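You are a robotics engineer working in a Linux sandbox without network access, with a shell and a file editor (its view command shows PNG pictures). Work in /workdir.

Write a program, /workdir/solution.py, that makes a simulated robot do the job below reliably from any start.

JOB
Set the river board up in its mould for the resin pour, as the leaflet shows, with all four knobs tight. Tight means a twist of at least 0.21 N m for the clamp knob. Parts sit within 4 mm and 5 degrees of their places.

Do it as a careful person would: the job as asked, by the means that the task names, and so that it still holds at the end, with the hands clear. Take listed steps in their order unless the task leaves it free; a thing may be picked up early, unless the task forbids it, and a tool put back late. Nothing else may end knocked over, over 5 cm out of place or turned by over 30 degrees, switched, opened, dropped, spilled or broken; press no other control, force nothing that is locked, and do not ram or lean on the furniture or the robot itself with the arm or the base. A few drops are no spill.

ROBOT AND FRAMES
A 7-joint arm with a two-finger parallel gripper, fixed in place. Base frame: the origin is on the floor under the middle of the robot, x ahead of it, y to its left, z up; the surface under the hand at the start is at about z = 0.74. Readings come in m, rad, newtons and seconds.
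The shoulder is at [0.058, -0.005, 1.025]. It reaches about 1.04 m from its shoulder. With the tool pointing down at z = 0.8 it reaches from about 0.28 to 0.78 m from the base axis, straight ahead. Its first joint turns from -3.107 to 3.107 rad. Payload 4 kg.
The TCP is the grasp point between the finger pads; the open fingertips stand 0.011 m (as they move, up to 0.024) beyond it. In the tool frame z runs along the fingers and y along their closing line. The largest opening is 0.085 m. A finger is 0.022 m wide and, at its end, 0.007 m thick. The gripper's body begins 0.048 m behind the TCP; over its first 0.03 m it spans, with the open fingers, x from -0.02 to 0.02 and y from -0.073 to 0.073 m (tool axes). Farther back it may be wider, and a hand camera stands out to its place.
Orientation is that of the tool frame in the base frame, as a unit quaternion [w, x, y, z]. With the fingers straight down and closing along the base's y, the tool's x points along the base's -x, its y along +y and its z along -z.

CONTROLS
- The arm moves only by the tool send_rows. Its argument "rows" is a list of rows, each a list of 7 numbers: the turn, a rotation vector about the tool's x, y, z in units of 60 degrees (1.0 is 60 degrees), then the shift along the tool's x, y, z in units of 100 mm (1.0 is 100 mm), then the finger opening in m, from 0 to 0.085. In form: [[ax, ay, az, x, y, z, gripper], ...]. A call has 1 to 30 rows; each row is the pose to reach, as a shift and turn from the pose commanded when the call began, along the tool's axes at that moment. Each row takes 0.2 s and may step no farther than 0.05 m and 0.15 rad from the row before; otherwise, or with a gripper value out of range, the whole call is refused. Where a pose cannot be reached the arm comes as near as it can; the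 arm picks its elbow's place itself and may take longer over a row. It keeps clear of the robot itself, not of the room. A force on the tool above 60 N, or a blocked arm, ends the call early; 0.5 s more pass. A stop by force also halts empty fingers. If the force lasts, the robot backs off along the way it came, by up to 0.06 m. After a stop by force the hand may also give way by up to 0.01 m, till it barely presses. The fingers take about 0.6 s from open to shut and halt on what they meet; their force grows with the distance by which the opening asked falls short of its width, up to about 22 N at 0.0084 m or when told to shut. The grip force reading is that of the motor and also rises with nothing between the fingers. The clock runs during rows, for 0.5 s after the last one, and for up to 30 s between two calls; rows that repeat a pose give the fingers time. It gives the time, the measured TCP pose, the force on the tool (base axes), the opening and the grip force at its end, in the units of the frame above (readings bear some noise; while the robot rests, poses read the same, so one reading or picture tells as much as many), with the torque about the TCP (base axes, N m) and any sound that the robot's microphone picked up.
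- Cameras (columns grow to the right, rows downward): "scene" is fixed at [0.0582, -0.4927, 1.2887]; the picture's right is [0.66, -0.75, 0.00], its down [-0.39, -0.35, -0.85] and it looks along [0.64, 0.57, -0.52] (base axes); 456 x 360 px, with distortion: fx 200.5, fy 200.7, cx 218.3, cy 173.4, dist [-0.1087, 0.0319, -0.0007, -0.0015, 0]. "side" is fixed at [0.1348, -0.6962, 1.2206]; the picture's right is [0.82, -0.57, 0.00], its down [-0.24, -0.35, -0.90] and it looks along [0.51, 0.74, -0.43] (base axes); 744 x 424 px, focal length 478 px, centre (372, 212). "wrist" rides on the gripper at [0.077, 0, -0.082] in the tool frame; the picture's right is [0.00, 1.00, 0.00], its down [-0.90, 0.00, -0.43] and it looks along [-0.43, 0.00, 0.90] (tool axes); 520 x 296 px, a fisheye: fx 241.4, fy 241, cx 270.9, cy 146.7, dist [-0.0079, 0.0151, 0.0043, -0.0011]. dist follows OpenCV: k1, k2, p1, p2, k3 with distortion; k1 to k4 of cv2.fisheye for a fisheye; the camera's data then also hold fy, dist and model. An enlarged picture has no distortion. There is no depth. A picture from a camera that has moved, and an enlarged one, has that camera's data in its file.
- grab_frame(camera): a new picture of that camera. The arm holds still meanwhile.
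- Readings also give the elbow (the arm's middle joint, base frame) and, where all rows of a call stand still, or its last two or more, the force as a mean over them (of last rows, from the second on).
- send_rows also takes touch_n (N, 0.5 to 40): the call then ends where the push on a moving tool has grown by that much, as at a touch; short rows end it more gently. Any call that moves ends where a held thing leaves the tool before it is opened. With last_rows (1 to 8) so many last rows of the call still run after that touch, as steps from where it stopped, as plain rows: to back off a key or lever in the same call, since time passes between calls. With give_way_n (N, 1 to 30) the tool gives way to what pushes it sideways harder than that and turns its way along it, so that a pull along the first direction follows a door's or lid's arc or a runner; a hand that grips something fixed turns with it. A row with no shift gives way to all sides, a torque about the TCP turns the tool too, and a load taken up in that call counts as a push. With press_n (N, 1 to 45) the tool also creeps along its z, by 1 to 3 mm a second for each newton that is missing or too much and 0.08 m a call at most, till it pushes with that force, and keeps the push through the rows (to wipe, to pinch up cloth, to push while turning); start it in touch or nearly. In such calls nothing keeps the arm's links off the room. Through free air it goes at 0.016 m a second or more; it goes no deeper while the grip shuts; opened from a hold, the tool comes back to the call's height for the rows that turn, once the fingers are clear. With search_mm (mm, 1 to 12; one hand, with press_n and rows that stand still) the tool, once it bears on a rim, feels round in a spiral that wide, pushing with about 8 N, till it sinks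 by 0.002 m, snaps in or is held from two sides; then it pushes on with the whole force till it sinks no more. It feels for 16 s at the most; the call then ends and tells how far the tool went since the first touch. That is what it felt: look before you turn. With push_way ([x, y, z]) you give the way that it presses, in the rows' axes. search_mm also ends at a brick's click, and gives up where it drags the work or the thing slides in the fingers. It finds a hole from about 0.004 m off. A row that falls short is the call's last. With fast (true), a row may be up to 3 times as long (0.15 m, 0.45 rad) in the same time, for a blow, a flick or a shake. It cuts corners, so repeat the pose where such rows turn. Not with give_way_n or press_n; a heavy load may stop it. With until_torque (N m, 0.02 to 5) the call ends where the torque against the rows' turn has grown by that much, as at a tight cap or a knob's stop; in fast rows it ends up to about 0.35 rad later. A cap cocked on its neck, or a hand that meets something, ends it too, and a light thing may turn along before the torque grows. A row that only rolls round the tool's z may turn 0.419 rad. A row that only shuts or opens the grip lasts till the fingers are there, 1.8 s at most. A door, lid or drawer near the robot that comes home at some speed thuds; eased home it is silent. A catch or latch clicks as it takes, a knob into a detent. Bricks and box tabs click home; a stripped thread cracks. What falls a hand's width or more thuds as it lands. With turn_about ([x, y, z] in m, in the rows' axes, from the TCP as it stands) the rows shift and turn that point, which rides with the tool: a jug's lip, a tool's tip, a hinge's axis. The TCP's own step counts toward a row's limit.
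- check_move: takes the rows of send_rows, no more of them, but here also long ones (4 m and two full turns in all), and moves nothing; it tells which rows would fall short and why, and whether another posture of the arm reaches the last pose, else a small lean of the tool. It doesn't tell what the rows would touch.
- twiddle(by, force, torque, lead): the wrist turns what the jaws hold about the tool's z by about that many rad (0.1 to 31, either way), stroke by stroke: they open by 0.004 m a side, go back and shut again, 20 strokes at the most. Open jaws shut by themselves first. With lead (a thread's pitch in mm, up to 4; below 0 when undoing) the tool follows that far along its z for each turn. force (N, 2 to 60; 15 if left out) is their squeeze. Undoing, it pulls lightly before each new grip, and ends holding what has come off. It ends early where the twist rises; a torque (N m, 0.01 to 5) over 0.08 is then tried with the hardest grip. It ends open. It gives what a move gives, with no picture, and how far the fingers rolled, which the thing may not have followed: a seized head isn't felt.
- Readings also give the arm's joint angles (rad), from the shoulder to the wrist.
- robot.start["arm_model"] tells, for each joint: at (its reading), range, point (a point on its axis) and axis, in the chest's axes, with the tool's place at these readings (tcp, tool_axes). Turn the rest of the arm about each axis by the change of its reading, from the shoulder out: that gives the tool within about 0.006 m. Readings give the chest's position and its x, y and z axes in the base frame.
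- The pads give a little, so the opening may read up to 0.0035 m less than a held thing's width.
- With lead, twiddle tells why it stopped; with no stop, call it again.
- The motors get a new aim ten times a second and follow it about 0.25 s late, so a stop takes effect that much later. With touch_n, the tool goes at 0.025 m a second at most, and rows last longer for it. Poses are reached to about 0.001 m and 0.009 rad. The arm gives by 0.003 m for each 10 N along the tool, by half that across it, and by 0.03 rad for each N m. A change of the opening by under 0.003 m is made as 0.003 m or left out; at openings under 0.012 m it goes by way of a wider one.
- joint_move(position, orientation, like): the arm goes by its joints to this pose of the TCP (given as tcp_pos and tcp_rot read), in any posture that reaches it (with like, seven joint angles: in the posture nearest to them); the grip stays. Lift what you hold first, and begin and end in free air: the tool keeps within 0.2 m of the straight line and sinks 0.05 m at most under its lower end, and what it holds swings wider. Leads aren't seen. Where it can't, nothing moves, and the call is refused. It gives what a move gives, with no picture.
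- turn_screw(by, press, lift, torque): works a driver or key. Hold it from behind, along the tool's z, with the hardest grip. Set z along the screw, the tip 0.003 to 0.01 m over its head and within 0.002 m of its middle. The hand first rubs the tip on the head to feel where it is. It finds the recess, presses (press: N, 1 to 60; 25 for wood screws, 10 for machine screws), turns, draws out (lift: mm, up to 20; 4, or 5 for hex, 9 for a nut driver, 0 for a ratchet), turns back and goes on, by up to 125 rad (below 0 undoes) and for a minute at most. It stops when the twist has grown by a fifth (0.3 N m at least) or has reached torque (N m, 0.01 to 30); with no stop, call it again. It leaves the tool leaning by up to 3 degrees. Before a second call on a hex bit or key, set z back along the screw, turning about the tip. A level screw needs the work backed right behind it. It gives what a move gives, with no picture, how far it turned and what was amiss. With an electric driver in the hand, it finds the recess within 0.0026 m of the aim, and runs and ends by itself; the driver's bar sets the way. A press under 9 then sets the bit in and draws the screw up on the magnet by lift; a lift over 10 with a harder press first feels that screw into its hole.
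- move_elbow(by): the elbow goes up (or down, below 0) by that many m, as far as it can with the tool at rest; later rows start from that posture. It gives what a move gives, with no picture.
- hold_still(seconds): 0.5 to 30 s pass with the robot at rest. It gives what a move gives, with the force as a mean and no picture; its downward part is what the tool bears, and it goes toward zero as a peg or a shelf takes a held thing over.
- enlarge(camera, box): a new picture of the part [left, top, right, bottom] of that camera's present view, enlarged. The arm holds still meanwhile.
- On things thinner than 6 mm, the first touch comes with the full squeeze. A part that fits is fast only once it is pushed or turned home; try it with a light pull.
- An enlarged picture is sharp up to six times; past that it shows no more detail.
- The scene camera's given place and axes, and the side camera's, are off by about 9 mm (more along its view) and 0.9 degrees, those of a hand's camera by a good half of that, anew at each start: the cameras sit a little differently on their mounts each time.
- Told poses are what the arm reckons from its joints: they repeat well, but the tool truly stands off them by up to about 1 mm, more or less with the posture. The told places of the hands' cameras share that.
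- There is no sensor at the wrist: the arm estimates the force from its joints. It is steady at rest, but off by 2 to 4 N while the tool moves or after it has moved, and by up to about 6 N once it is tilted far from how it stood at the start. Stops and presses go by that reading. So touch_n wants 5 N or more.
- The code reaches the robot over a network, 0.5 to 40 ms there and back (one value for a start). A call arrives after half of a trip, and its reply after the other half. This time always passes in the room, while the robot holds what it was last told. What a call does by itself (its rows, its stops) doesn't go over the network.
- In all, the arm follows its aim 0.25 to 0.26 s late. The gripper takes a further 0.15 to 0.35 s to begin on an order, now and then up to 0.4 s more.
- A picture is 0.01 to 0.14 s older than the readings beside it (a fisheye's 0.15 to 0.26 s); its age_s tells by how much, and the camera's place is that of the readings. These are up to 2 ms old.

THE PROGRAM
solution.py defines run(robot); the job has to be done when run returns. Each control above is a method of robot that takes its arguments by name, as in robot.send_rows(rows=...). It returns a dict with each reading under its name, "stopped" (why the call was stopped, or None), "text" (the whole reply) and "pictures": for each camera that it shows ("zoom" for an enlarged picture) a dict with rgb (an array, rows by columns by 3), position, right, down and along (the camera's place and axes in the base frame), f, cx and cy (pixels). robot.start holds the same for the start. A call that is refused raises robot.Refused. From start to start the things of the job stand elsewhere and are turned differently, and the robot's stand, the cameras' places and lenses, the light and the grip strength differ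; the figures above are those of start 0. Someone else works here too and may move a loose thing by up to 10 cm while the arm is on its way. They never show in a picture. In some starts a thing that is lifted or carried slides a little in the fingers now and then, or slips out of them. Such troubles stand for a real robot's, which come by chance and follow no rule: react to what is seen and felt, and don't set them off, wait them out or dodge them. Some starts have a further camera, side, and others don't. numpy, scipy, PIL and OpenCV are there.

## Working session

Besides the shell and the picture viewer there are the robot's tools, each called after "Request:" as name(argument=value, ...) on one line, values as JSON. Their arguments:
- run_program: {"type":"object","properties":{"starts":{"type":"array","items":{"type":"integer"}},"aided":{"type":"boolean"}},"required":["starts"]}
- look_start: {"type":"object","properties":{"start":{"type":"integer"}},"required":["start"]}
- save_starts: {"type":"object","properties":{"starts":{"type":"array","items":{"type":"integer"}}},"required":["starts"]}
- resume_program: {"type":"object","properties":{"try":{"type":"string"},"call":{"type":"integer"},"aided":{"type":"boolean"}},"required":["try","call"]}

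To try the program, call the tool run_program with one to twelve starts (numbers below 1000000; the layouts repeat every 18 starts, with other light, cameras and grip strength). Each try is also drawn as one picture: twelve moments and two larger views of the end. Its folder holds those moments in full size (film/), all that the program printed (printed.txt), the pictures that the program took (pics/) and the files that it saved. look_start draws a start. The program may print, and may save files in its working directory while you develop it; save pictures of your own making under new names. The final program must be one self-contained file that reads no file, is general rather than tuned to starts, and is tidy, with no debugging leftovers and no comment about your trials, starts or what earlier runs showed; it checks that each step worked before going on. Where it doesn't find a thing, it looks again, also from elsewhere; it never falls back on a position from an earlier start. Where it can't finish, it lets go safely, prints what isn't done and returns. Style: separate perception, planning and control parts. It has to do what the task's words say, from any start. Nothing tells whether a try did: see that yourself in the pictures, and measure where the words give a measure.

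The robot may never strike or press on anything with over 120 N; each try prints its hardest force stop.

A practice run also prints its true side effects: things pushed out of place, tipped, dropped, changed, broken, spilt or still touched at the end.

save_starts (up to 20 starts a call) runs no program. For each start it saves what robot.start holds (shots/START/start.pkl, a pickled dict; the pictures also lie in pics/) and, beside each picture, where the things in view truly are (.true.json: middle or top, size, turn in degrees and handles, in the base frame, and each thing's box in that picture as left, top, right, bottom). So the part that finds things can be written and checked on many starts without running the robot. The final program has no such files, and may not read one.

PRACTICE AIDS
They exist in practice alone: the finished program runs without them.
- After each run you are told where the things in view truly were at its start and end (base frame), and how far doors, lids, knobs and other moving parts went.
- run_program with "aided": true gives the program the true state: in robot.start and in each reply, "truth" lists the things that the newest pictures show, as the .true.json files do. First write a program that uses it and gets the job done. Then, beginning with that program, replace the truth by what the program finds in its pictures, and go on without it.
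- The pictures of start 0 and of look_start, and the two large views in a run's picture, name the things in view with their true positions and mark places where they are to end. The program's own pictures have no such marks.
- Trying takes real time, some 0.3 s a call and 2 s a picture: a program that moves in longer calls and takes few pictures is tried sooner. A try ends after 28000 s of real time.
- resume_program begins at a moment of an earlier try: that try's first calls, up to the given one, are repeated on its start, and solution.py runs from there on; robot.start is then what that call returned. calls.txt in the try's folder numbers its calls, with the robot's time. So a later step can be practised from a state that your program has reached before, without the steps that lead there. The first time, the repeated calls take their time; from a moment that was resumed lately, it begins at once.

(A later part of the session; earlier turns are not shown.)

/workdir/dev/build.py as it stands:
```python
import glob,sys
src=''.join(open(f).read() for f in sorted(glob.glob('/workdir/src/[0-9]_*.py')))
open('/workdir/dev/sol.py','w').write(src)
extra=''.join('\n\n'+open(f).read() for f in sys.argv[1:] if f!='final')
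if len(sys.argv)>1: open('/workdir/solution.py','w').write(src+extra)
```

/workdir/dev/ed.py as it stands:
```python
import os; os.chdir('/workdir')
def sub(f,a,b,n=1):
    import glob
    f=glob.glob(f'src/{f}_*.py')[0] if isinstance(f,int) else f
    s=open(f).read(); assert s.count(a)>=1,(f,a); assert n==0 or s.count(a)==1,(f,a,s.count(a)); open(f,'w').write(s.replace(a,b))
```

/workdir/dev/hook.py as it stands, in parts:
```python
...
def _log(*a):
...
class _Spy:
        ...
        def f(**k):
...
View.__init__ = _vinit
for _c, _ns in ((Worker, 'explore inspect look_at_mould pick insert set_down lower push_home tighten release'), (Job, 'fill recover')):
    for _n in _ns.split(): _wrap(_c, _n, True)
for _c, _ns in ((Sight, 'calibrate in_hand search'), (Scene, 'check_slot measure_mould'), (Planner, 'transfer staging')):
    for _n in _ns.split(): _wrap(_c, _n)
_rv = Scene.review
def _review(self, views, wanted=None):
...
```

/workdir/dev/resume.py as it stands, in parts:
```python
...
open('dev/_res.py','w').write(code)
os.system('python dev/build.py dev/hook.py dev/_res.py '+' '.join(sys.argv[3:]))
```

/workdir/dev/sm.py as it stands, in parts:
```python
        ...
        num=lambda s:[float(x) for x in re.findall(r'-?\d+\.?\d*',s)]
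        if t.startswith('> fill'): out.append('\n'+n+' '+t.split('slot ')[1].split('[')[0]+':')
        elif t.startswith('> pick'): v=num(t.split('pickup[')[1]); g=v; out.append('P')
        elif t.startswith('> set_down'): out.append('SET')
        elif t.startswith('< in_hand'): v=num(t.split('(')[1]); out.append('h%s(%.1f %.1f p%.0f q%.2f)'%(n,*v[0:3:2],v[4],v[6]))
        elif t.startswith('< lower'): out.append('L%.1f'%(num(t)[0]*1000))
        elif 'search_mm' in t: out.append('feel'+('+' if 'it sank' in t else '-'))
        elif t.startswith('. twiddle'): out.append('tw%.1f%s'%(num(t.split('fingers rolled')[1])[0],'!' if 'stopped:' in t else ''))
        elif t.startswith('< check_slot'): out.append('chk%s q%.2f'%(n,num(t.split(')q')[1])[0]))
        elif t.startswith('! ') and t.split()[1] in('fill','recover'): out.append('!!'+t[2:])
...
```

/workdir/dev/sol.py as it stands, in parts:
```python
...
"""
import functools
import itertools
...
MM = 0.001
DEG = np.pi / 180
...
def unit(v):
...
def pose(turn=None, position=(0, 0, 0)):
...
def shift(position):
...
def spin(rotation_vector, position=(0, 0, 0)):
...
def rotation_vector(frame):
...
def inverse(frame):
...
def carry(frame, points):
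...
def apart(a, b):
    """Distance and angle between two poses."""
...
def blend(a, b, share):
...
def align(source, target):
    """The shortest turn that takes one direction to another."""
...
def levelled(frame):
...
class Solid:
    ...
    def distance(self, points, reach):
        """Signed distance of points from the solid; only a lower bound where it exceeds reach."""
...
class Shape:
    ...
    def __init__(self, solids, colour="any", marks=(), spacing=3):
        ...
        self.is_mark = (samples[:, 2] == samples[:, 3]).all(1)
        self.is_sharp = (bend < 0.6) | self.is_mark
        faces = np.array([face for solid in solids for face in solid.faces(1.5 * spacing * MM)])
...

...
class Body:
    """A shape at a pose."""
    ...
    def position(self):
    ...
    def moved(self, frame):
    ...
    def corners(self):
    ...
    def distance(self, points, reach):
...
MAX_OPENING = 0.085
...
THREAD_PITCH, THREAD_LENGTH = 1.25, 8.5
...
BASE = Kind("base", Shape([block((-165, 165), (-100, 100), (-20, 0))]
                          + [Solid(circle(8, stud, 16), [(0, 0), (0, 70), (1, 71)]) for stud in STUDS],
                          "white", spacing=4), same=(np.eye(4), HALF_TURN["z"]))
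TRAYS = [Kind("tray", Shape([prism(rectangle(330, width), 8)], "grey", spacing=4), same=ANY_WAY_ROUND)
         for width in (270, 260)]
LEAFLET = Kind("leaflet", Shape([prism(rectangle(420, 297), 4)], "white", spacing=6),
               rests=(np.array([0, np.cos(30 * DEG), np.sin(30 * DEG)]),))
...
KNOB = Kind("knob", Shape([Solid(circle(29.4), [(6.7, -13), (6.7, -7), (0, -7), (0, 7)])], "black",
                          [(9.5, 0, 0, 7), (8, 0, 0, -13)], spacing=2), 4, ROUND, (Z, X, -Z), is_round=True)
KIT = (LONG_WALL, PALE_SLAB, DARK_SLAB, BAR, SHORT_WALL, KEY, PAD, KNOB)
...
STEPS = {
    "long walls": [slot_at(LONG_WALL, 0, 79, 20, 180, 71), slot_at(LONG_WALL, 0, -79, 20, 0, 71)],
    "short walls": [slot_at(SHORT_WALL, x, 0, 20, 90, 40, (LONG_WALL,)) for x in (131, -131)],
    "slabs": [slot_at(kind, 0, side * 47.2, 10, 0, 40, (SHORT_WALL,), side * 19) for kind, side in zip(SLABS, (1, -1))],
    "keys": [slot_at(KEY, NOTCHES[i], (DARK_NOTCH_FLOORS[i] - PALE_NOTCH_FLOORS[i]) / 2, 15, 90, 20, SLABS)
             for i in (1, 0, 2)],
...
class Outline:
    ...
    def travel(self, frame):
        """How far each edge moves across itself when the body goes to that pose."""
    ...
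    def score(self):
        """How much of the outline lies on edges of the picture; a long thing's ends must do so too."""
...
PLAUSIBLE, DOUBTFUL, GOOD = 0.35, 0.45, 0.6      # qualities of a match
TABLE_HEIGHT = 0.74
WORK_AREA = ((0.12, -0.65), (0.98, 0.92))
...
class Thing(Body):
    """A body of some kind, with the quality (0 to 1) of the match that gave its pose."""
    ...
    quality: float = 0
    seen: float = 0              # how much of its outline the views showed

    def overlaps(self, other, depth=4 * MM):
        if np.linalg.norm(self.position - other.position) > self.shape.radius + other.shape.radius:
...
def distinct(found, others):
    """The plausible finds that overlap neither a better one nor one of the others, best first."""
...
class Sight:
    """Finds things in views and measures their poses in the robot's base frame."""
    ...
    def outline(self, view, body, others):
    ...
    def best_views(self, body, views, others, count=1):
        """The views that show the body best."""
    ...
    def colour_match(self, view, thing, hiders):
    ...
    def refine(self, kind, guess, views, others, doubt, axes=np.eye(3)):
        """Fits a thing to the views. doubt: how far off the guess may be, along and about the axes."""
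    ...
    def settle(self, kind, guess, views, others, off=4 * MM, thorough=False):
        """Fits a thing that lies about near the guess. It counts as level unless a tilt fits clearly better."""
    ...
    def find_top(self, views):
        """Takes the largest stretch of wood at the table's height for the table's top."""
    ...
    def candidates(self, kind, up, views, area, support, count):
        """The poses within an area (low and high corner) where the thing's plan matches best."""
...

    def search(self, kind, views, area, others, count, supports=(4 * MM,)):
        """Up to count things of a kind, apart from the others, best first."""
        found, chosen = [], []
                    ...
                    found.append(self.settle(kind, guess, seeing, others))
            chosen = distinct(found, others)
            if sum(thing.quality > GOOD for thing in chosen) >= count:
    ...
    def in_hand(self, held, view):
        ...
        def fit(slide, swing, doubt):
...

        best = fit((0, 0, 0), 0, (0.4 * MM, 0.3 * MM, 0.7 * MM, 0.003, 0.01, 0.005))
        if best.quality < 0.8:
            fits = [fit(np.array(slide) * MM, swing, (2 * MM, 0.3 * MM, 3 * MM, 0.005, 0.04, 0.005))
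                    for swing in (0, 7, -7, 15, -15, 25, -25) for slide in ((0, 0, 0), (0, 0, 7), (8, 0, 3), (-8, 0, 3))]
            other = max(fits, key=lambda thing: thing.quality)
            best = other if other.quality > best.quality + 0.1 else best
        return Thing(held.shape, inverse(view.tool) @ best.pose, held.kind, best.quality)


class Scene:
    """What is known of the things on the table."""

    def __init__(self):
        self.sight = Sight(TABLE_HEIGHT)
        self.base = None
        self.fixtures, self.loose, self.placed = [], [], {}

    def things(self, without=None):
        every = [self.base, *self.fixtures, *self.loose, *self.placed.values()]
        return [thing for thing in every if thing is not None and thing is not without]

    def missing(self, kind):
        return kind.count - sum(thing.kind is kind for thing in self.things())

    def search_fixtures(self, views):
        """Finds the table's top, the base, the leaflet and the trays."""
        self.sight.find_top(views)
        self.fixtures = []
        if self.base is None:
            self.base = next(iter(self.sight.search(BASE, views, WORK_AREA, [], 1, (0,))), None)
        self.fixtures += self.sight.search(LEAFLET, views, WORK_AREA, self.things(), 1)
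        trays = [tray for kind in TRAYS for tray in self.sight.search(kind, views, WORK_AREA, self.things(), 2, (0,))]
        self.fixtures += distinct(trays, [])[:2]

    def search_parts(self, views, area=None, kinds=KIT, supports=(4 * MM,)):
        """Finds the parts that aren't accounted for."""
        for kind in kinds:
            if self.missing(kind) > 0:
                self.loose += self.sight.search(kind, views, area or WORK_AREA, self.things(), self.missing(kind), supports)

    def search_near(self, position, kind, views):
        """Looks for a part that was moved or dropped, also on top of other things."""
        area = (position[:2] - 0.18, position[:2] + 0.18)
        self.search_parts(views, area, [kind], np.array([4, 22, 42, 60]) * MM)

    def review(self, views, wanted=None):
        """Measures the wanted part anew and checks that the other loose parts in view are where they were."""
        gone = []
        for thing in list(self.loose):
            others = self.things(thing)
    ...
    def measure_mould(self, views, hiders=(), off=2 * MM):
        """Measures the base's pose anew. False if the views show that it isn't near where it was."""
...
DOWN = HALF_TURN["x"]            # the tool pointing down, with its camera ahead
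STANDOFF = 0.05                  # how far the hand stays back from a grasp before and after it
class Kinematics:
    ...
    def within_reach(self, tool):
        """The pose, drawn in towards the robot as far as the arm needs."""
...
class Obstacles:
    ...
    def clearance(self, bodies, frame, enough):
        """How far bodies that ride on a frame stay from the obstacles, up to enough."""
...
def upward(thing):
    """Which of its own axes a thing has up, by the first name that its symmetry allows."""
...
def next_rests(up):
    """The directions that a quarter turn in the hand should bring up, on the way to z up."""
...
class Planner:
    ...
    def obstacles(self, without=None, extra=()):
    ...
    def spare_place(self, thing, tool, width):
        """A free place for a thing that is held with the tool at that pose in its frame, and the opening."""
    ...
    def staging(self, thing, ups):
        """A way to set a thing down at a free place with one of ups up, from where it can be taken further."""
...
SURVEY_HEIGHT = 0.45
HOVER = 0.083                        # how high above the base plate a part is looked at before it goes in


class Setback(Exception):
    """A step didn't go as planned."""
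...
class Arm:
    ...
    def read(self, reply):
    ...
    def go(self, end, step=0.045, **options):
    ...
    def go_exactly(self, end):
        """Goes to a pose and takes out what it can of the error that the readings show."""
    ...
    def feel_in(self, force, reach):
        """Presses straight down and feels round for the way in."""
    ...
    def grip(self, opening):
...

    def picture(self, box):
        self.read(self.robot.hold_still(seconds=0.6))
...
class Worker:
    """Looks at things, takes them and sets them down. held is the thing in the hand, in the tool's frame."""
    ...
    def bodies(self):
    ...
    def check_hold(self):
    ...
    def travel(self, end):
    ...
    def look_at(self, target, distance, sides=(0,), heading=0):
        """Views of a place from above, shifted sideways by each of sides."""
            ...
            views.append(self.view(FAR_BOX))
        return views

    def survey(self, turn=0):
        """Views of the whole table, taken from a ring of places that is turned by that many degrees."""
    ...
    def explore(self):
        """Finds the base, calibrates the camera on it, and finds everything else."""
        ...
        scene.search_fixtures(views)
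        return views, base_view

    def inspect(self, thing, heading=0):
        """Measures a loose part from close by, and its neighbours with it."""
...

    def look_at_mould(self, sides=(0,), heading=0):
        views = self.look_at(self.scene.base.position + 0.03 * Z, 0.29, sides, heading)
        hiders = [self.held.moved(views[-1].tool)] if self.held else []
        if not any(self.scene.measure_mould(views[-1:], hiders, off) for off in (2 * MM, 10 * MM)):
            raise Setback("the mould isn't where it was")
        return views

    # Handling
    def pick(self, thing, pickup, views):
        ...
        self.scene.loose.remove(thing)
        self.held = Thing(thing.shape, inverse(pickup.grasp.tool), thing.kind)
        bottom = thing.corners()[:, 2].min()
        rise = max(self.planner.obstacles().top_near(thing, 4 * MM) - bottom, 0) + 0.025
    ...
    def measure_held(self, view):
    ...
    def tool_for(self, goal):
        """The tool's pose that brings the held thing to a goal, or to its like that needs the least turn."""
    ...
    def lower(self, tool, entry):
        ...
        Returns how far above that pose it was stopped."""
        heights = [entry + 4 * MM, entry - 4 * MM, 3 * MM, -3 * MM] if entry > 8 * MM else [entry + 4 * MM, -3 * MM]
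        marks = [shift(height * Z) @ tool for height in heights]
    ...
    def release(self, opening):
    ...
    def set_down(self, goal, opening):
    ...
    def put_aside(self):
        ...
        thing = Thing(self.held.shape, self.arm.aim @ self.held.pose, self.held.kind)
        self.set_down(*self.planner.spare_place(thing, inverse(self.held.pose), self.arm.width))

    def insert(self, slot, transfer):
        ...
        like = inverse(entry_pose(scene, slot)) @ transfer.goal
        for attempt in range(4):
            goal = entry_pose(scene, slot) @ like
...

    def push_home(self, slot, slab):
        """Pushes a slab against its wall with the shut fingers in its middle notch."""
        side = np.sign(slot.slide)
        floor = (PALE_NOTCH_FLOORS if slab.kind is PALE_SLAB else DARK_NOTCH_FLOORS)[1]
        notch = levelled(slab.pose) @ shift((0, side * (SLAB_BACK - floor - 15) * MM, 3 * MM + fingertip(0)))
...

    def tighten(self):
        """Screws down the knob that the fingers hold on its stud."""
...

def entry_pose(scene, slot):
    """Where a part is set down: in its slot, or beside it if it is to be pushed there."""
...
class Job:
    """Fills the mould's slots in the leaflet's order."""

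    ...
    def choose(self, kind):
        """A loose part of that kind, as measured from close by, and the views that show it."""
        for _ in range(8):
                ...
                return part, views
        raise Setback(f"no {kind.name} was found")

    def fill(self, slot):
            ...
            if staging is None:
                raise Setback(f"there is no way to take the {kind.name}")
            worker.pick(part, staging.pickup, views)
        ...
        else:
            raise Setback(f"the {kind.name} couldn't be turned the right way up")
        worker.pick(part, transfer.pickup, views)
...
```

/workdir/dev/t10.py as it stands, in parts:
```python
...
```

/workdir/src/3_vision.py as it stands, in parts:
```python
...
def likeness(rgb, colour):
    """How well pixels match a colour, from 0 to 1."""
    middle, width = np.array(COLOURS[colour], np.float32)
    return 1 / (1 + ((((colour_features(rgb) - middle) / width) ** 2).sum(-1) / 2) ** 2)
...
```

```bash
cd /workdir && python - <<'EOF'
import sys; sys.path.insert(0,'dev')
from ed import *
sub(4,'''        best = fit((0, 0, 0), 0, (0.4 * MM, 0.3 * MM, 0.7 * MM, 0.003, 0.01, 0.005))
        if best.quality < 0.8:
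            fits = [fit(np.array(slide) * MM, swing, (2 * MM, 0.3 * MM, 3 * MM, 0.005, 0.04, 0.005))
                    for swing in (0, 7, -7, 15, -15, 25, -25) for slide in ((0, 0, 0), (0, 0, 7), (8, 0, 3), (-8, 0, 3))]
            other = max(fits, key=lambda thing: thing.quality)
            best = other if other.quality > best.quality + 0.1 else best
''','''        def merit(thing):
            return thing.quality - np.dot(apart(thing.pose, view.tool @ held.pose), (8, 0.3))

        best = fit((0, 0, 0), 0, (0.4 * MM, 0.5 * MM, 0.7 * MM, 0.003, 0.01, 0.012))
        if best.quality < 0.8:
            fits = [fit(np.array(slide) * MM, swing, (2 * MM, 0.7 * MM, 3 * MM, 0.005, 0.04, 0.012))
                    for swing in (0, 7, -7, 15, -15, 25, -25) for slide in ((0, 0, 0), (0, 0, 7), (8, 0, 3), (-8, 0, 3))]
            best = max([best] + [thing for thing in fits if merit(thing) > best.quality + 0.03], key=merit)
''')
s=open('src/4_sight.py').read()
a=s.index("class Scene:")
s=s[:a]+'''class Scene:
    """What is known of the things on the table. The mould's base is fixed; rejected holds the finds
    that turned out to be false or of no use, so that a search doesn't bring them up again."""

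    def __init__(self):
        self.sight = Sight(TABLE_HEIGHT)
        self.base = None
        self.fixtures, self.loose, self.rejected, self.placed = [], [], [], {}

    def things(self, without=None):
        every = [self.base, *self.fixtures, *self.loose, *self.placed.values()]
        return [thing for thing in every if thing is not None and thing is not without]

    def missing(self, kind):
        return kind.count - sum(thing.kind is kind for thing in self.things())

    def reject(self, thing):
        if thing in self.loose:
            self.loose.remove(thing)
        self.rejected.append(thing)

    def search_fixtures(self, views):
        """Finds the table's top, the base, the leaflet and the trays."""
        self.sight.find_top(views)
        self.fixtures = []
        if self.base is None:
            self.base = next(iter(self.sight.search(BASE, views, WORK_AREA, [], 1, (0,))), None)
        self.fixtures += self.sight.search(LEAFLET, views, WORK_AREA, self.things(), 1)
        trays = [tray for kind in TRAYS for tray in self.sight.search(kind, views, WORK_AREA, self.things(), 2, (0,))]
        self.fixtures += distinct(trays, [])[:2]

    def search_parts(self, views, area=WORK_AREA, kinds=KIT, supports=(4 * MM,)):
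        """Finds the parts that aren't accounted for."""
        for kind in kinds:
            if self.missing(kind) > 0:
                shunned = [thing for thing in self.rejected if thing.kind is kind]
                self.loose += self.sight.search(kind, views, area, self.things(), self.missing(kind), supports, shunned)

    def search_near(self, position, kind, views):
        """Looks for a part that was moved or dropped, also on top of other things."""
        area = (position[:2] - 0.18, position[:2] + 0.18)
        self.search_parts(views, area, [kind], np.array([4, 22, 42, 60]) * MM)

    def review(self, views, wanted=None):
        """Measures the wanted part anew and checks that the other loose parts in view are where they were."""
        gone = []
        for thing in list(self.loose):
            others = self.things(thing)
            outlines = [self.sight.outline(view, thing, others) for view in views]
            best = max(outlines, key=lambda outline: outline.share)
            if thing is wanted or (best.share > 0.5 and best.score() < GOOD):
                found = self.sight.settle(thing.kind, thing.pose, views, others, thorough=thing is wanted)
                thing.pose, thing.quality = found.pose, found.quality
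                if thing.quality < DOUBTFUL:
                    self.loose.remove(thing)
                    gone.append(thing)
        for thing in gone:
            self.search_near(thing.position, thing.kind, views)

    def measure_guides(self, slot, view, held):
        """Measures anew what will guide a part into its slot: other parts, or the base with its studs."""
        for thing in [self.placed[guide] for guide in self.guides(slot)] or [self.base]:
            doubt = (0.7 * MM, 0.7 * MM, 0.1 * MM, 1e-6, 1e-6, 0.003)
            found = self.sight.refine(thing.kind, thing.pose, [view], [*self.things(thing), held], doubt)
            if found.quality > DOUBTFUL:
                thing.pose = found.pose

    def guides(self, slot):
        """The filled slot that guides each end of a part."""
        options = [other for other in self.placed if other.kind in slot.guides]
        return [min(options, key=lambda other: Body(other.kind.shape, other.pose).distance(end[None], 1)[0])
                for end in ends_of(slot)] if options else []

    def goal(self, slot):
        """Where a part belongs, going by the base and by the parts that guide its ends."""
        goal, guides = self.base.pose @ slot.pose, self.guides(slot)
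        if not guides:
            return goal
        first, last = (carry(self.placed[guide].pose @ inverse(guide.pose), end) * (1, 1, 0)
                       for guide, end in zip(guides, ends_of(slot)))
        return pose(align(goal[:3, 0], unit(last - first))[:3, :3] @ goal[:3, :3], (first + last) / 2 + goal[2, 3] * Z)

    def find_at(self, slot, views, guess):
        """The best match of a slot's part close to a guess."""
        others = self.things(self.placed.get(slot))
        tilt = MM / slot.kind.shape.radius
        fits = [self.sight.refine(slot.kind, guess, views, others, (off, off, off / 2, tilt / 2, tilt / 2, 10 * off))
                for off in (1.5 * MM, 4 * MM)]
        return fits[fits[1].quality > fits[0].quality + 0.05]

    def claim(self, slot, thing):
        """Records a part as placed if it sits in the slot."""
        place = self.base.pose @ slot.pose
        like = min((thing.pose @ turn for turn in slot.kind.same), key=lambda like: apart(like, place)[1])
        off, turned = apart(like, place)
        if slot.kind.is_round:
            turned = np.arccos(min(like[2, 2], 1))
        if thing.quality < PLAUSIBLE or off > 3 * MM or turned > 4 * DEG:
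            return False
        if thing in self.loose:
            self.loose.remove(thing)
        self.placed[slot] = Thing(thing.shape, levelled(shift((place - like)[2, 3] * Z) @ like), slot.kind, thing.quality)
        return True


def ends_of(slot):
    return carry(slot.pose, np.outer((-0.5, 0.5), X) * slot.kind.shape.size[0])
'''
open('src/4_sight.py','w').write(s)
sub(4,'''count, supports=(4 * MM,)):
        """Up to count things of a kind, apart from the others, best first."""''','''count, supports=(4 * MM,), shunned=()):
        """Up to count things of a kind, apart from the others and from the shunned finds, best first."""''')
sub(4,"chosen = distinct(found, others)","chosen = distinct(found, [*others, *shunned])")
sub(4,'''    seen: float = 0              # how much of its outline the views showed
''','''    seen: float = 0              # how much of its outline the views showed
    setbacks: int = 0            # how often it couldn't be taken
''')

# control
sub(6,'''        views = self.look_at(self.scene.base.position + 0.03 * Z, 0.29, sides, heading)
        hiders = [self.held.moved(views[-1].tool)] if self.held else []
        if not any(self.scene.measure_mould(views[-1:], hiders, off) for off in (2 * MM, 10 * MM)):
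            raise Setback("the mould isn't where it was")
        return views
''','''        return self.look_at(self.scene.base.position + 0.03 * Z, 0.29, (-0.04, 0.04), heading)
''')
sub(6,"def look_at_mould(self, sides=(0,), heading=0):","def look_at_mould(self, heading=0):")
sub(6,'''        self.held = Thing(thing.shape, inverse(pickup.grasp.tool), thing.kind)
''','''        miss = inverse(arm.tool) @ tool          # the pads take out all of it but for what lies in their plane
        miss = spin(rotation_vector(miss) * Y, miss[:3, 3] * (1, 0, 1))
        self.held = Thing(thing.shape, miss @ inverse(pickup.grasp.tool), thing.kind)
''')
sub(6,"heights = [entry + 4 * MM, entry - 4 * MM, 3 * MM, -3 * MM] if entry > 8 * MM else [entry + 4 * MM, -3 * MM]",
      "heights = [entry + 4 * MM, entry - 4 * MM, 3 * MM, -6 * MM] if entry > 8 * MM else [entry + 4 * MM, -6 * MM]")
sub(6,'''        self.set_down(*self.planner.spare_place(thing, inverse(self.held.pose), self.arm.width))
''','''        spare = self.planner.spare_place(thing, inverse(self.held.pose), self.arm.width)
        if spare is None:
            raise Setback(f"there is no free place for the {thing.kind.name}")
        self.set_down(*spare)

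    def let_go(self):
        """Lowers the held thing onto whatever is under it and leaves it there."""
        bottom = self.held.moved(self.arm.aim).corners()[:, 2].min()
        self.arm.go(shift((self.sight.table - bottom - 5 * MM) * Z) @ self.arm.aim, 5 * MM, touch_n=8)
        self.scene.loose.append(self.release(min(self.arm.width + 0.01, MAX_OPENING)))
''')
s=open('src/6_control.py').read()
a=s.index("        for attempt in range(4):"); b=s.index("    def push_home")
s=s[:a]+'''        seat = (THREAD_LENGTH + 2.5 if kind is KNOB else 2.5) * MM
        for _ in range(6):
            goal = entry_pose(scene, slot) @ like
            tool, hover = goal @ inverse(self.held.pose), shift(hover_height(slot) * Z)
            side = np.copysign(1, tool[:3, 1] @ (scene.base.position - goal[:3, 3])) * tool[:3, 1]
            self.travel(self.planner.arm.within_reach(shift(0.03 * side) @ hover @ tool))
            view = self.view()
            self.measure_held(view)
            scene.measure_guides(slot, view, self.held.moved(view.tool))
            tool = self.tool_for(entry_pose(scene, slot) @ like)
            self.arm.go(hover @ tool)
            if self.lower(tool, slot.entry) > seat:
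                self.arm.feel_in(10, 3)
                self.check_hold()
            if self.arm.tool[2, 3] - tool[2, 3] < seat:
                return
            self.arm.go(shift((hover @ tool - self.arm.aim)[2, 3] * Z) @ self.arm.aim, 0.012)
        raise Setback(f"the {kind.name} didn't go in")

'''+s[b:]
a=s.index("    def tighten"); b=s.index("def entry_pose")
s=s[:a]+'''    def screw_down(self, slot):
        """Runs the knob that sits on a slot's stud down its thread and tightens it. True if it then
        holds against the twist that counts as tight."""
        arm = self.arm
        heading = align(X, unit(arm.aim[:3, 0] * (1, 1, 0)))
        seated = shift(self.scene.goal(slot)[:3, 3] + KNOB_GRIP * Z) @ heading @ DOWN
        start = shift(THREAD_LENGTH * MM * Z) @ seated
        arm.go(shift(0.02 * Z) @ start)
        arm.go_exactly(start)
        for _ in range(6):
            turns = ((arm.tool[2, 3] - seated[2, 3]) / MM + 3) / THREAD_PITCH
            if turns < 0.2 or arm.twiddle(min(turns * 2 * np.pi, 31), FIRM_TWIST, THREAD_PITCH):
                break
        arm.twiddle(1.2, 1.3 * FIRM_TWIST)
        tight = arm.twiddle(1, 1.1 * TIGHT_TWIST)
        arm.go(shift(STANDOFF * Z) @ arm.aim, 0.015)
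        return tight


def hover_height(slot):
    """How far above its place a part passes over the studs."""
    return HOVER - Body(slot.kind.shape, slot.pose).corners()[:, 2].min()


'''+s[b:]
open('src/6_control.py','w').write(s)
sub(6,'''before it goes in
''','''before it goes in
KNOB_GRIP = 0.0185                   # the TCP's height over the middle of a knob that is being turned
TIGHT_TWIST, FIRM_TWIST = 0.21, 0.3  # N m: what counts as tight, and what the knobs are turned to
''')
sub(6,'''    def picture(self, box):''','''    def twiddle(self, angle, torque, lead=0):
        """Turns what is between the fingers clockwise, and leaves them open. True if it met that torque."""
        reply = self.read(self.robot.twiddle(by=angle, force=22, torque=torque, **({"lead": lead} if lead else {})))
        self.aim, self.opening = self.tool, self.width
        return "torque asked" in (reply["stopped"] or "")

    def picture(self, box):''')
EOF
cat > src/7_job.py <<'EOF'


# ======================================================================================
# Job
# ======================================================================================

TRIES_PER_SLOT = 10


class Job:
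    """Fills the mould's slots in the leaflet's order."""

    def __init__(self, robot):
        self.worker = Worker(robot)
        self.scene, self.planner, self.arm = self.worker.scene, self.worker.planner, self.worker.arm
        self.setbacks = (Setback, robot.Refused)
        self.surveys, self.tight = 0, set()

    def begin(self):
        self.scene.search_parts(self.worker.explore())

    def look_around(self):
        """Surveys the table anew, each time from other places."""
        self.surveys += 1
        if self.surveys % 3 == 0:
            self.scene.rejected.clear()
        views = self.worker.survey((-1) ** self.surveys * 4 * (self.surveys % 5))
        self.scene.review(views)
        self.scene.search_parts(views)

    def choose(self, kind):
        """A loose part of that kind, as measured from close by, and the views that show it."""
        for _ in range(6):
            parts = [thing for thing in self.scene.loose if thing.kind is kind]
            if not parts:
                self.look_around()
                continue
            part = max(parts, key=lambda thing: thing.quality + 0.3 * upward(thing)[2] - 0.2 * thing.setbacks)
            with self.blaming(part):
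                views = self.worker.inspect(part, (0, 60, -60)[part.setbacks])
            if part in self.scene.loose:
                return part, views
            self.scene.reject(part)
        raise Setback(f"no {kind.name} was found")

    @contextlib.contextmanager
    def blaming(self, part):
        """Counts a setback against a find; after three of them it is given up."""
        try:
            yield
        except Setback:
            part.setbacks += 1
            if part.setbacks == 3:
                self.scene.reject(part)
            raise

    def fetch(self, slot):
        """Takes a part for the slot, after setting it down the right way up as often as that needs.
        Returns the planned transfer, or None if a part turns out to sit in the slot already."""
        worker, kind = self.worker, slot.kind
        part, views = self.choose(kind)
        for _ in range(6):
            if self.scene.claim(slot, part):
                return None
            goals = [entry_pose(self.scene, slot) @ turn for turn in kind.same]
            with self.blaming(part):
                transfer = upward(part)[2] > 0 and self.planner.transfer(part, goals, 30 * DEG, hover_height(slot))
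                plan = transfer or self.planner.staging(part, next_rests(upward(part)) + (upward(part),))
                if plan is None:
                    raise Setback(f"there is no way to take the {kind.name}")
                worker.pick(part, plan.pickup, views)
            if transfer:
                return transfer
            part = worker.set_down(plan.goal, plan.opening)
            views = worker.inspect(part)
            if part not in self.scene.loose:
                part, views = self.choose(kind)
        raise Setback(f"the {kind.name} couldn't be turned the right way up")

    def fill(self, slot):
        worker, scene = self.worker, self.scene
        transfer = self.fetch(slot)
        if transfer is None:
            return
        worker.insert(slot, transfer)
        left = worker.release(transfer.opening)
        if slot.kind is KNOB and worker.screw_down(slot):
            self.tight.add(slot)
            scene.placed[slot] = Thing(KNOB.shape, scene.goal(slot), KNOB, 1)
            return
        if slot.slide:
            worker.push_home(slot, left)
        for heading in (0, 60, -60):
            views = worker.look_at_mould(heading)
            part = scene.find_at(slot, views, scene.goal(slot))
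            if scene.claim(slot, part):
                return
            if slot.slide:
                part = max((scene.find_at(slot, views, blend(scene.goal(slot), entry_pose(scene, slot), share))
                            for share in (0, 0.3, 0.6, 1)), key=lambda thing: thing.quality)
                if part.quality > GOOD:
                    worker.push_home(slot, part)
            elif part.quality > GOOD:
                break
        scene.search_near(left.position, slot.kind, views)
        raise Setback(f"the {slot.kind.name} doesn't sit in its place")

    def recover(self):
        """Empties the hand and gets it clear; looks for a part that has slipped out of it."""
        worker, arm = self.worker, self.arm
        if worker.held and arm.width > 4 * MM:
            worker.put_aside()
        elif worker.held:
            lost, worker.held = worker.held.moved(arm.tool), None
            kind = next(kind for kind in KIT if kind.shape is lost.shape)
            arm.go(self.planner.arm.within_reach(shift(STANDOFF * Z) @ arm.aim), 0.015)
            arm.grip(MAX_OPENING)
            place = lost.position * (1, 1, 0) + self.scene.base.position * Z
            self.scene.search_near(place, kind, worker.look_at(place, 0.33, (-0.05, 0.05)))
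        elif self.planner.obstacles().clearance(worker.bodies(), arm.aim, 0.02) < 0.02:
            arm.grip(min(arm.width + 0.01, MAX_OPENING))
            arm.go(arm.aim @ shift(-STANDOFF * Z), 0.015)

    def complete(self, slot):
        """Works on a slot until it is filled, or gives up."""
        for attempt in range(TRIES_PER_SLOT):
            try:
                if attempt:
                    self.recover()
                self.fill(slot)
                return True
            except self.setbacks as setback:
                print(f"Setback: {setback}.")
        return False

    def undone(self):
        """What is left to do, in words."""
        counts = {name: sum(slot not in self.scene.placed for slot in slots) for name, slots in STEPS.items()}
        loose = sum(slot in self.scene.placed and slot not in self.tight for slot in STEPS["knobs"])
        return [f"{count} of the {name} not in place" for name, count in counts.items() if count] + [
            f"{loose} of the knobs not tight"] * bool(loose)

    def finish(self):
        """Lets go of what is still held and lifts the hand clear."""
        worker = self.worker
        if worker.held and self.arm.width > 4 * MM:
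            worker.let_go()
        worker.held = None
        self.arm.go(self.planner.arm.within_reach(shift(0.08 * Z) @ self.arm.aim), touch_n=15)

    def do(self):
        try:
            self.begin()
            all(self.complete(slot) for slot in itertools.chain(*STEPS.values()))
        except self.setbacks as setback:
            print(f"Setback: {setback}.")
        self.finish()
        print("Not done: " + "; ".join(self.undone()) if self.undone() else "The board is set up and its knobs are tight.")


def run(robot):
    Job(robot).do()
EOF
python - <<'EOF'
import sys; sys.path.insert(0,'dev')
from ed import *
sub(1,"import functools","import contextlib\nimport functools")
sub(6,"        return views, base_view\n","        return views\n")
sub(6,"            worker.push_home(slot, left)","",0) if False else None
sub(6,'''        side = np.sign(slot.slide)
''','''        side = np.sign(slot.slide)
''')
sub('dev/hook.py',"'explore inspect look_at_mould pick insert set_down lower push_home tighten release'","'explore survey inspect look_at_mould pick insert set_down put_aside let_go lower push_home screw_down release'")
sub('dev/hook.py',"(Scene, 'check_slot measure_mould')","(Scene, 'find_at')")
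sub('dev/hook.py',"_rv = Scene.review",'''_mh = Worker.measure_held
def _measure_held(self, view):
    before = self.held.pose; _mh(self, view); d = self.held.pose @ inverse(before)
    _log('moved', *((self.held.position - before[:3, 3]) * 1000).round(1), *np.degrees(rotation_vector(d)).round(1), '%.2f' % self.held.quality)
Worker.measure_held = _measure_held
_rv = Scene.review''')
sub('dev/sm.py',"elif t.startswith('< in_hand'): v=num(t.split('(')[1]); out.append('h%s(%.1f %.1f p%.0f q%.2f)'%(n,*v[0:3:2],v[4],v[6]))",
 "elif t.startswith('moved'): v=num(t); out.append('h%s'%n+('(%.1f %.1f p%.0f)'%(v[0],v[2],v[4]) if max(abs(v[0]),abs(v[2]),abs(v[4]))>1.2 else '')+('q%.2f'%v[6] if v[6]<0.5 else ''))")
sub('dev/sm.py',"elif t.startswith('< check_slot'): out.append('chk%s q%.2f'%(n,num(t.split(')q')[1])[0]))","elif t.startswith('< find_at'): q=num(t.split(')q')[1])[0]; out.append('c'+('%s q%.2f'%(n,q) if q<0.6 else ''))")
sub('dev/sm.py',"""elif t.startswith('> fill'): out.append""","""elif t.startswith('> fill'): out.append""",0) if False else None
sub('dev/sm.py',"out.append('\\n'+n+' '+t.split('slot ')[1].split('[')[0]+':')","out.append('|'+n+' '+t.split('slot ')[1].split('[')[0].replace(' wall','').replace(' slab',''))")
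sub('dev/sm.py',"out.append('L%.1f'%(num(t)[0]*1000))","out.append('L%.0f'%(num(t)[0]*1000))")
sub('dev/sm.py',"out.append('P')","pass")
EOF
cat > dev/quick.py <<'EOF'
_sd = Worker.screw_down
def _quick(self, slot):
    if slot is STEPS['knobs'][0]: return _sd(self, slot)
    tw = self.arm.twiddle; n = [0]
    def once(angle, torque, lead=0):
        n[0] += 1
        if n[0] == 1: tw(5, torque, lead)
        return True
    self.arm.twiddle = once
    try: return _sd(self, slot)
    finally: del self.arm.twiddle
Worker.screw_down = _quick
EOF
python dev/build.py dev/hook.py dev/quick.py; python dev/t10.py 012_start0 012_start14 | cut -c1-1500; python -m pyflakes dev/sol.py 2>&1 | head
```

```text
44 long wall [-0.3 -0.   0.1] [-0.   0.4 -0. ] 0.94 | 70 long wall [ 0.2 -0.1 -0. ] [-0.   0.2  0.2] 0.92 | 95 short wall [-1.1  0.  -1.9] [ 0.  -2.2  0.1] 0.79 | 103 short wall [ 0.8 -0.  -1.5] [-0.1 14.2 -0.1] 0.76 | 129 short wall [ 0.2  0.1 -1.6] [-0.  -2.2 -0.2] 0.82 | 137 short wall [ 0.6 -0.1 -0.9] [-0.1 15.4  0.2] 0.77 | 163 pale slab [-1.3  0.8 -0.1] [-0.  -0.2  1. ] 0.74 | 198 dark slab [ 0.2 -0.1  0.5] [-0.   0.   0.3] 0.79 | 230 key [-0.9 -0.1  0.9] [ 0.  -1.1  0.1] 0.87 | 255 key [-1.5 -0.1  1.2] [-0.1 -1.9  0.1] 0.81 | 280 key [-1.5 -0.1 -0.4] [-0.  -0.5  0.1] 0.84 | 305 pad [-0.8  0.  -1.6] [-0.  -0.1 -0. ] 0.54 | 330 pad [-0.8 -0.  -1.8] [-0.  -0.1 -0. ] 0.57 | 355 pad [-2.2  0.   1.4] [0.  2.6 0.1] 0.54 | 380 pad [-0.5 -0.  -1.2] [-0.  0. -0.] 0.56 | 405 bar [-0.6 -0.   0.6] [-0.  -0.2  0. ] 0.88 | 431 bar [-0.2 -0.   0.7] [-0.  -0.2  0. ] 0.87 | 
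46 long wall [ 0.3  0.  -0.4] [-0.   0.2 -0. ] 0.89 | 71 long wall [-0.3  0.1 -0.3] [0.  0.3 0.1] 0.90 | 98 short wall [-0.1 -0.1 -0.3] [-0.   0.6 -0.1] 0.71 | 127 short wall [ 0. -0. -0.] [-0.   0.2  0. ] 0.85 | 153 pale slab [-1.3  1.2 -0.6] [-0.1 -0.3  1.9] 0.72 | 185 dark slab [-0.8 -0.2 -0.1] [-0.  -0.3  0.3] 0.73 | 217 key [-1.4  0.  -3.2] [-0.1 -1.  -0.1] 0.79 | 243 key [-0.4  0.1 -1.5] [ 0.  -0.2 -0.1] 0.77 | 270 key [-0.3  0.2 -0.7] [ 0.  -0.  -0.2] 0.71 | 296 pad [-0.6 -0.  -1.9] [ 0. -0.  0.] 0.61 | 322 pad [-0.4  0.1 -1.4] [ 0.1 -0.  -0.1] 0.57 | 348 pad [-0.7  0.1 -2.3] [ 0.1 -0.1  0. ] 0.67 | 376 pad [-0.3  0.  -1.3] [ 0.1 -0.1  0. ] 0.62 | 403 pad [-0.4  0.1 -1.2] [ 0.  -0.1 -0.1] 0.58 | 431 pad [0.  0.2 0.1] [-0.  -0.1  0.1] 0.68 | 
python3.13: No module named pyflakes
```

```bash
cd /workdir && python - <<'EOF'
import sys; sys.path.insert(0,'dev')
from util import *
ims=[]
for run,ns in (('012_start0',(95,129,255)),('012_start14',(98,))):
    R=recs(run)
    for n in ns:
        sc=R[n].scene(); v=R[n].view(); t=Thing(sc.held.shape,v.tool@sc.held.pose,sc.held.kind)
        o=sc.sight.outline(v,t,[]); v.image=255*(v.image.clip(0,255)/255)**0.7
        im=draw(v,[o],2.2); c=(o.pixels.mean(0)*2.2).astype(int); ims.append(im[100:1100,c[0]-150:c[0]+150])
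grid(ims,4)
EOF
```

```text
(no output)
```

View /workdir/tmp/m.png

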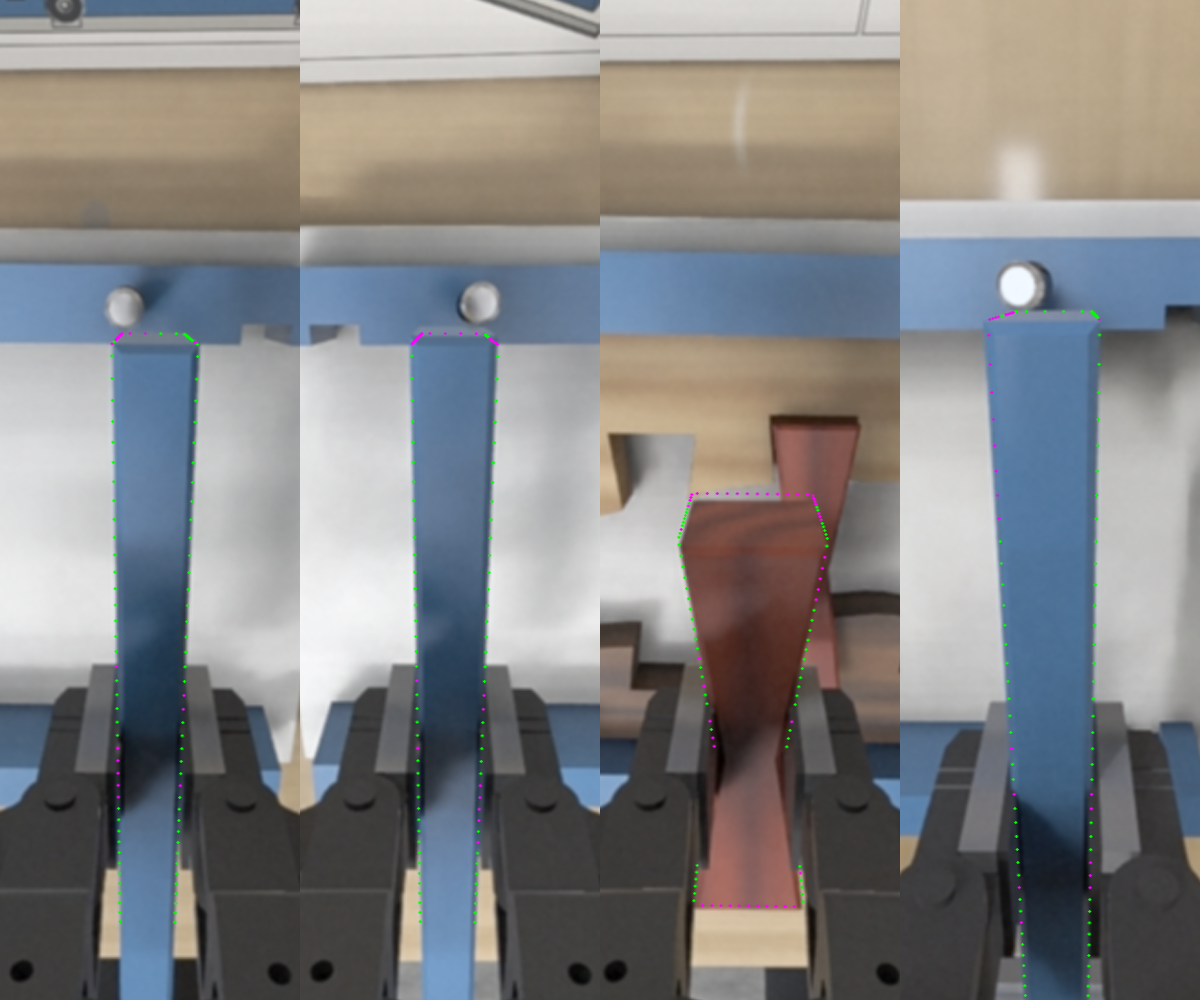

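```bash
cd /workdir && python - <<'EOF'
import sys; sys.path.insert(0,'dev')
from ed import *
sub(1,"self.is_sharp = (bend < 0.6) | self.is_mark","self.is_sharp = (bend < 0.8) | self.is_mark")
EOF
python dev/t10.py 012_start0 012_start14 | cut -c1-1500; python dev/t6.py 2 14 | cut -c1-250
```

```text
44 long wall [-0.3 -0.   0.1] [-0.   0.4 -0. ] 0.94 | 70 long wall [ 0.2 -0.1 -0. ] [-0.   0.2  0.2] 0.92 | 95 short wall [-0.9 -0.1 -2. ] [-0.  -2.7  0.2] 0.75 | 103 short wall [ 0.7 -0.1  0.1] [-0.  15.1 -0. ] 0.68 | 129 short wall [ 0.2  0.1 -2. ] [-0.  -2.5 -0.2] 0.74 | 137 short wall [ 0.5 -0.1  0.2] [-0.  15.8  0.3] 0.68 | 163 pale slab [-1.3  0.8 -0.1] [-0.  -0.2  1. ] 0.74 | 198 dark slab [ 0.2 -0.1  0.5] [-0.   0.   0.3] 0.79 | 230 key [-1.1 -0.1  1.8] [-0.  -2.5  0.2] 0.72 | 255 key [-1.6 -0.1  1.5] [-0.1 -2.3  0.1] 0.66 | 280 key [-1.5 -0.1  0. ] [-0.  -1.2  0.2] 0.68 | 305 pad [-0.6  0.  -2. ] [ 0. -0. -0.] 0.50 | 330 pad [-0.7 -0.  -2.1] [ 0.   0.1 -0. ] 0.53 | 355 pad [-0.4  0.  -1. ] [0.  0.2 0. ] 0.41 | 380 pad [-0.3 -0.  -1.5] [-0.   0.1 -0. ] 0.53 | 405 bar [-0.6 -0.   0.6] [-0.  -0.2  0. ] 0.88 | 431 bar [-0.2 -0.   0.7] [-0.  -0.2  0. ] 0.87 | 
46 long wall [ 0.3  0.  -0.4] [-0.   0.2 -0. ] 0.89 | 71 long wall [-0.3  0.1 -0.3] [0.  0.3 0.1] 0.90 | 98 short wall [-0.1 -0.1 -0.4] [-0.   0.4 -0. ] 0.65 | 127 short wall [ 0.1 -0.  -0.1] [-0.   0.2  0. ] 0.81 | 153 pale slab [-1.3  1.2 -0.6] [-0.1 -0.3  1.9] 0.72 | 185 dark slab [-0.8 -0.2 -0.1] [-0.  -0.3  0.3] 0.73 | 217 key [-1.4 -0.1 -3.7] [-0.1 -0.2  0.1] 0.73 | 243 key [-0.7 -0.1 -1.4] [-0.   0.2 -0. ] 0.71 | 270 key [-0.6 -0.  -0.4] [-0.   0.1 -0. ] 0.74 | 296 pad [-0.7  0.  -1.8] [ 0.  -0.2  0. ] 0.62 | 322 pad [-0.5  0.1 -1.4] [ 0.1 -0.  -0.1] 0.57 | 348 pad [-0.8  0.1 -2.3] [0.1 0.1 0. ] 0.66 | 376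 pad [-0.3  0.  -1.3] [ 0.  -0.1 -0. ] 0.61 | 403 pad [-0.5  0.1 -1.1] [ 0.  -0.  -0.1] 0.59 | 431 pad [ 0.2  0.2 -0.1] [-0.  -0.   0.1] 0.62 | 
[[0.28999999165534973, 0.8100000023841858], [0.28999999165534973, -0.5600000023841858], [1.0700000524520874, -0.5600000023841858], [1.0700000524520874, 0.8100000023841858]]
2 
 base 1.9s [0.62 e0 t0/0]
 leaflet 1.3s [0.84 [0.769 0.13  0.874] t60]
 tray 1.0s [0.37 [0.482 0.452 0.743] t0]
 tray 1.0s
 long wall 3.1s [0.78 e1 t0/0] [0.77 e1 t0/0]
 pale slab 3.0s [0.75 e4 t0/0]
 dark slab 2.3s [0.73 e5 t0/0]
 bar 2.2s [0.66 e0 t3/0] [0.62 e2 t0/0]
 short wall 2.7s [0.65 e2 t0/0] [0.52 e2 t0/0]
 key 2.0s [0.75 e1 t1/0] [0.73 e1 t1/0] [0.68 e1 t2/0]
 pad 2.2s [0.77 e1 t4/0] [0.73 e0 t1/0] [0.68 e1 t22/25] [0.63 e2 t0/0]
 knob 8.9s [0.76 [ 0.475 -0.195  0.761] t3] [0.65 [ 0.42  -0.285  0.757] t0] [0.56 [ 0.325 -0.24   0.756] t47] [0.45 [ 0.311 -0.292  0.755] t90]
[[0.28999999165534973, -0.6000000238418579], [1.0399999618530273, -0.6000000238418579], [1.0399999618530273, 0.7699999809265137], [0.28999999165534973, 0.7699999809265137]]
14 
 base 2.2s [0.64 e0 t0/0]
 leaflet 1.4s [0.84 [0.774 0.104 0.874] t60]
 tray 1.1s
 tray 1.0s
 long wall 2.3s [0.74 e3 t1/0] [0.71 e1 t0/0]
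 pale slab 3.0s [0.78 e5 t0/0]
 dark slab 2.4s [0.81 e5 t1/0]
 bar 3.4s [0.70 e2 t0/0] [0.64 e1 t4/0]
 short wall 3.7s [0.63 e2 t2/0] [0.55 e1 t0/0]
 key 1.6s [0.75 e3 t1/0] [0.65 e2 t2/0] [0.61 e3 t1/0]
 pad 2.1s [0.75 e2 t2/0] [0.74 e2 t1/0] [0.72 e2 t1/0] [0.70 e2 t1/0]
 knob 2.5s [0.80 [ 0.421 -0.352  0.762] t4] [0.79 [ 0.515 -0.23   0.763] t1] [0.79 [ 0.37  -0.354  0.762] t3] [0.76 [ 0.42  -0.291  0.762] t1]
```

```bash
cd /workdir && python - <<'EOF'
import sys; sys.path.insert(0,'dev')
from ed import *
sub(1,"self.is_sharp = (bend < 0.8) | self.is_mark","self.is_sharp = (bend < 0.6) | self.is_mark")
sub(4,"(0.4 * MM, 0.5 * MM, 0.7 * MM, 0.003, 0.01, 0.012))","(0.4 * MM, 0.5 * MM, 0.7 * MM, 0.003, 0.004, 0.012))")
sub(4,"merit(thing) > best.quality + 0.03","merit(thing) > best.quality + 0.08")
sub(6,"""            if self.arm.tool[2, 3] - tool[2, 3] < seat:
                return""","""            if self.arm.tool[2, 3] - tool[2, 3] < max(seat, min(slot.entry / 3, 0.01)):
                return""")
from util import *
for run in ('012_start0','012_start14'):
    R=recs(run); sc=R[sorted(R)[10]].scene()
    print([(t.kind.name,round(t.shape.size[1],3),v6(t.pose),round(t.quality,2)) for t in sc.fixtures])
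EOF
cat > dev/t11.py <<'EOF'
from util import *
mounts=pickle.load(open('tmp/mounts2.pkl','rb')); ims=[]
for s in map(int,sys.argv[1:]):
    M,B,log=load010(s); V=views010(log); sc=Scene(); S=sc.sight; S.mount=mounts[s][0]; sc.base=Thing(BASE.shape,mounts[s][1],BASE)
    t=time.time(); sc.search_fixtures(V)
    print(s,[(round(t.shape.size[1],3),v6(t.pose),round(t.quality,2)) for t in sc.fixtures[1:]],round(time.time()-t,1))
    for v in (V[0],V[5]): ims.append(draw(v,[S.outline(v,t,sc.things()) for t in sc.fixtures],1))
grid(ims,4,size=400)
EOF
python dev/t11.py 1 2 5 6 10 13 14 16
```

```text
[('leaflet', np.float64(0.297), '(866.6 72.5 873.3 | -90.0 -0.1 59.9)', np.float64(0.92)), ('tray', np.float64(0.26), '(607.2 401.8 741.5 | 178.5 -0.2 -0.0)', np.float64(0.53)), ('tray', np.float64(0.27), '(600.6 -238.8 742.4 | 0.1 0.1 -0.1)', np.float64(0.48))]
[('leaflet', np.float64(0.297), '(774.4 104.4 874.0 | -90.2 -0.1 59.9)', np.float64(0.86)), ('tray', np.float64(0.26), '(479.6 396.2 742.6 | 177.7 0.3 0.2)', np.float64(0.54)), ('tray', np.float64(0.27), '(500.2 -238.5 743.2 | -0.0 -0.2 -0.2)', np.float64(0.48))]
1 [(np.float64(0.26), '(576.3 346.9 741.8 | 1.4 -0.0 -0.2)', np.float64(0.44)), (np.float64(0.26), '(600.7 -293.3 743.8 | 0.2 0.1 -0.1)', np.float64(0.36))] 4.9
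2 [(np.float64(0.26), '(482.2 447.1 743.1 | 2.4 -0.0 0.0)', np.float64(0.42)), (np.float64(0.27), '(499.6 -190.1 744.2 | 0.1 -0.0 0.0)', np.float64(0.36))] 5.6
5 [] 5.6
6 [(np.float64(0.26), '(450.2 399.8 743.0 | 0.0 -0.0 -0.1)', np.float64(0.46)), (np.float64(0.26), '(448.1 -242.8 747.6 | -0.0 0.0 0.0)', np.float64(0.41))] 3.8
10 [(np.float64(0.26), '(400.2 401.6 742.4 | 0.0 -0.1 0.1)', np.float64(0.57)), (np.float64(0.27), '(400.1 -239.8 742.7 | -0.0 0.1 0.1)', np.float64(0.54))] 4.0
13 [] 4.4
14 [] 3.2
16 [(np.float64(0.26), '(549.5 549.8 742.9 | -0.0 0.1 -0.0)', np.float64(0.45))] 3.1
```

```bash
cd /workdir && cat > dev/t12.py <<'EOF'
from util import *
mounts=pickle.load(open('tmp/mounts2.pkl','rb')); ims=[]
for s in map(int,sys.argv[1:]):
    M,B,log=load010(s); V=views010(log); sc=Scene(); S=sc.sight; S.mount=mounts[s][0]; sc.base=Thing(BASE.shape,mounts[s][1],BASE); S.find_top(V)
    for g in S.candidates(TRAYS[0],Z,V,WORK_AREA,0.74,3):
        b=Thing(TRAYS[0].shape,g,TRAYS[0]); vs=S.best_views(b,V,sc.things(),3)
        fs=[S.settle(k,g,vs,sc.things()) for k in TRAYS]; f=max(fs,key=lambda f:f.quality)
        O=[S.outline(v,f,sc.things()) for v in vs]
        print(s,v6(f.pose),[round(x.quality,2) for x in fs],[(round(o.share,2),round(o.score(),2)) for o in O],'col',round(S.colour_match(vs[0],f,[]),2))
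        if f.quality>0.15: ims.append(draw(vs[0],[O[0]],1.5))
grid(ims[:6],3,size=500)
EOF
python dev/t12.py 5 13 14 | sed 's/np.float64//g; s/np.float32//g'
```

```text
5 (499.5 -185.6 745.1 | -0.1 0.0 0.0) [(0.34), (0.34)] [((0.93), (0.29)), ((0.73), (0.33)), ((0.63), (0.45))] col 0.73
5 (457.4 -186.1 741.1 | -0.1 0.0 -0.1) [(0.15), (0.14)] [((1.0), (0.18)), ((0.73), (0.15)), ((0.57), (0.1))] col 0.63
5 (485.4 453.0 745.1 | 3.2 0.0 -0.0) [(0.31), (0.32)] [((1.0), (0.28)), ((0.72), (0.27)), ((0.4), (0.55))] col 0.48
13 (399.8 -88.9 744.7 | 0.1 0.1 -0.0) [(0.32), (0.18)] [((0.9), (0.31)), ((0.9), (0.27)), ((0.52), (0.41))] col 0.65
13 (397.1 557.6 742.8 | -1.2 -0.0 -0.0) [(0.52), (0.53)] [((0.89), (0.57)), ((0.59), (0.55)), ((0.31), (0.36))] col 0.5
13 (360.7 -92.3 745.2 | 0.1 -0.1 -0.0) [(0.09), (0.11)] [((0.89), (0.15)), ((0.85), (0.09)), ((0.46), (0.07))] col 0.55
14 (500.1 -238.8 745.8 | 0.2 0.0 0.0) [(0.33), (0.27)] [((0.98), (0.22)), ((0.68), (0.35)), ((0.68), (0.46))] col 0.77
14 (479.5 395.5 745.1 | 177.7 0.1 0.1) [(0.21), (0.32)] [((0.89), (0.39)), ((0.81), (0.24)), ((0.53), (0.36))] col 0.52
14 (500.6 -155.9 743.1 | -0.5 -0.1 -0.0) [(0.3), (0.32)] [((0.89), (0.33)), ((0.77), (0.24)), ((0.61), (0.42))] col 0.57
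```

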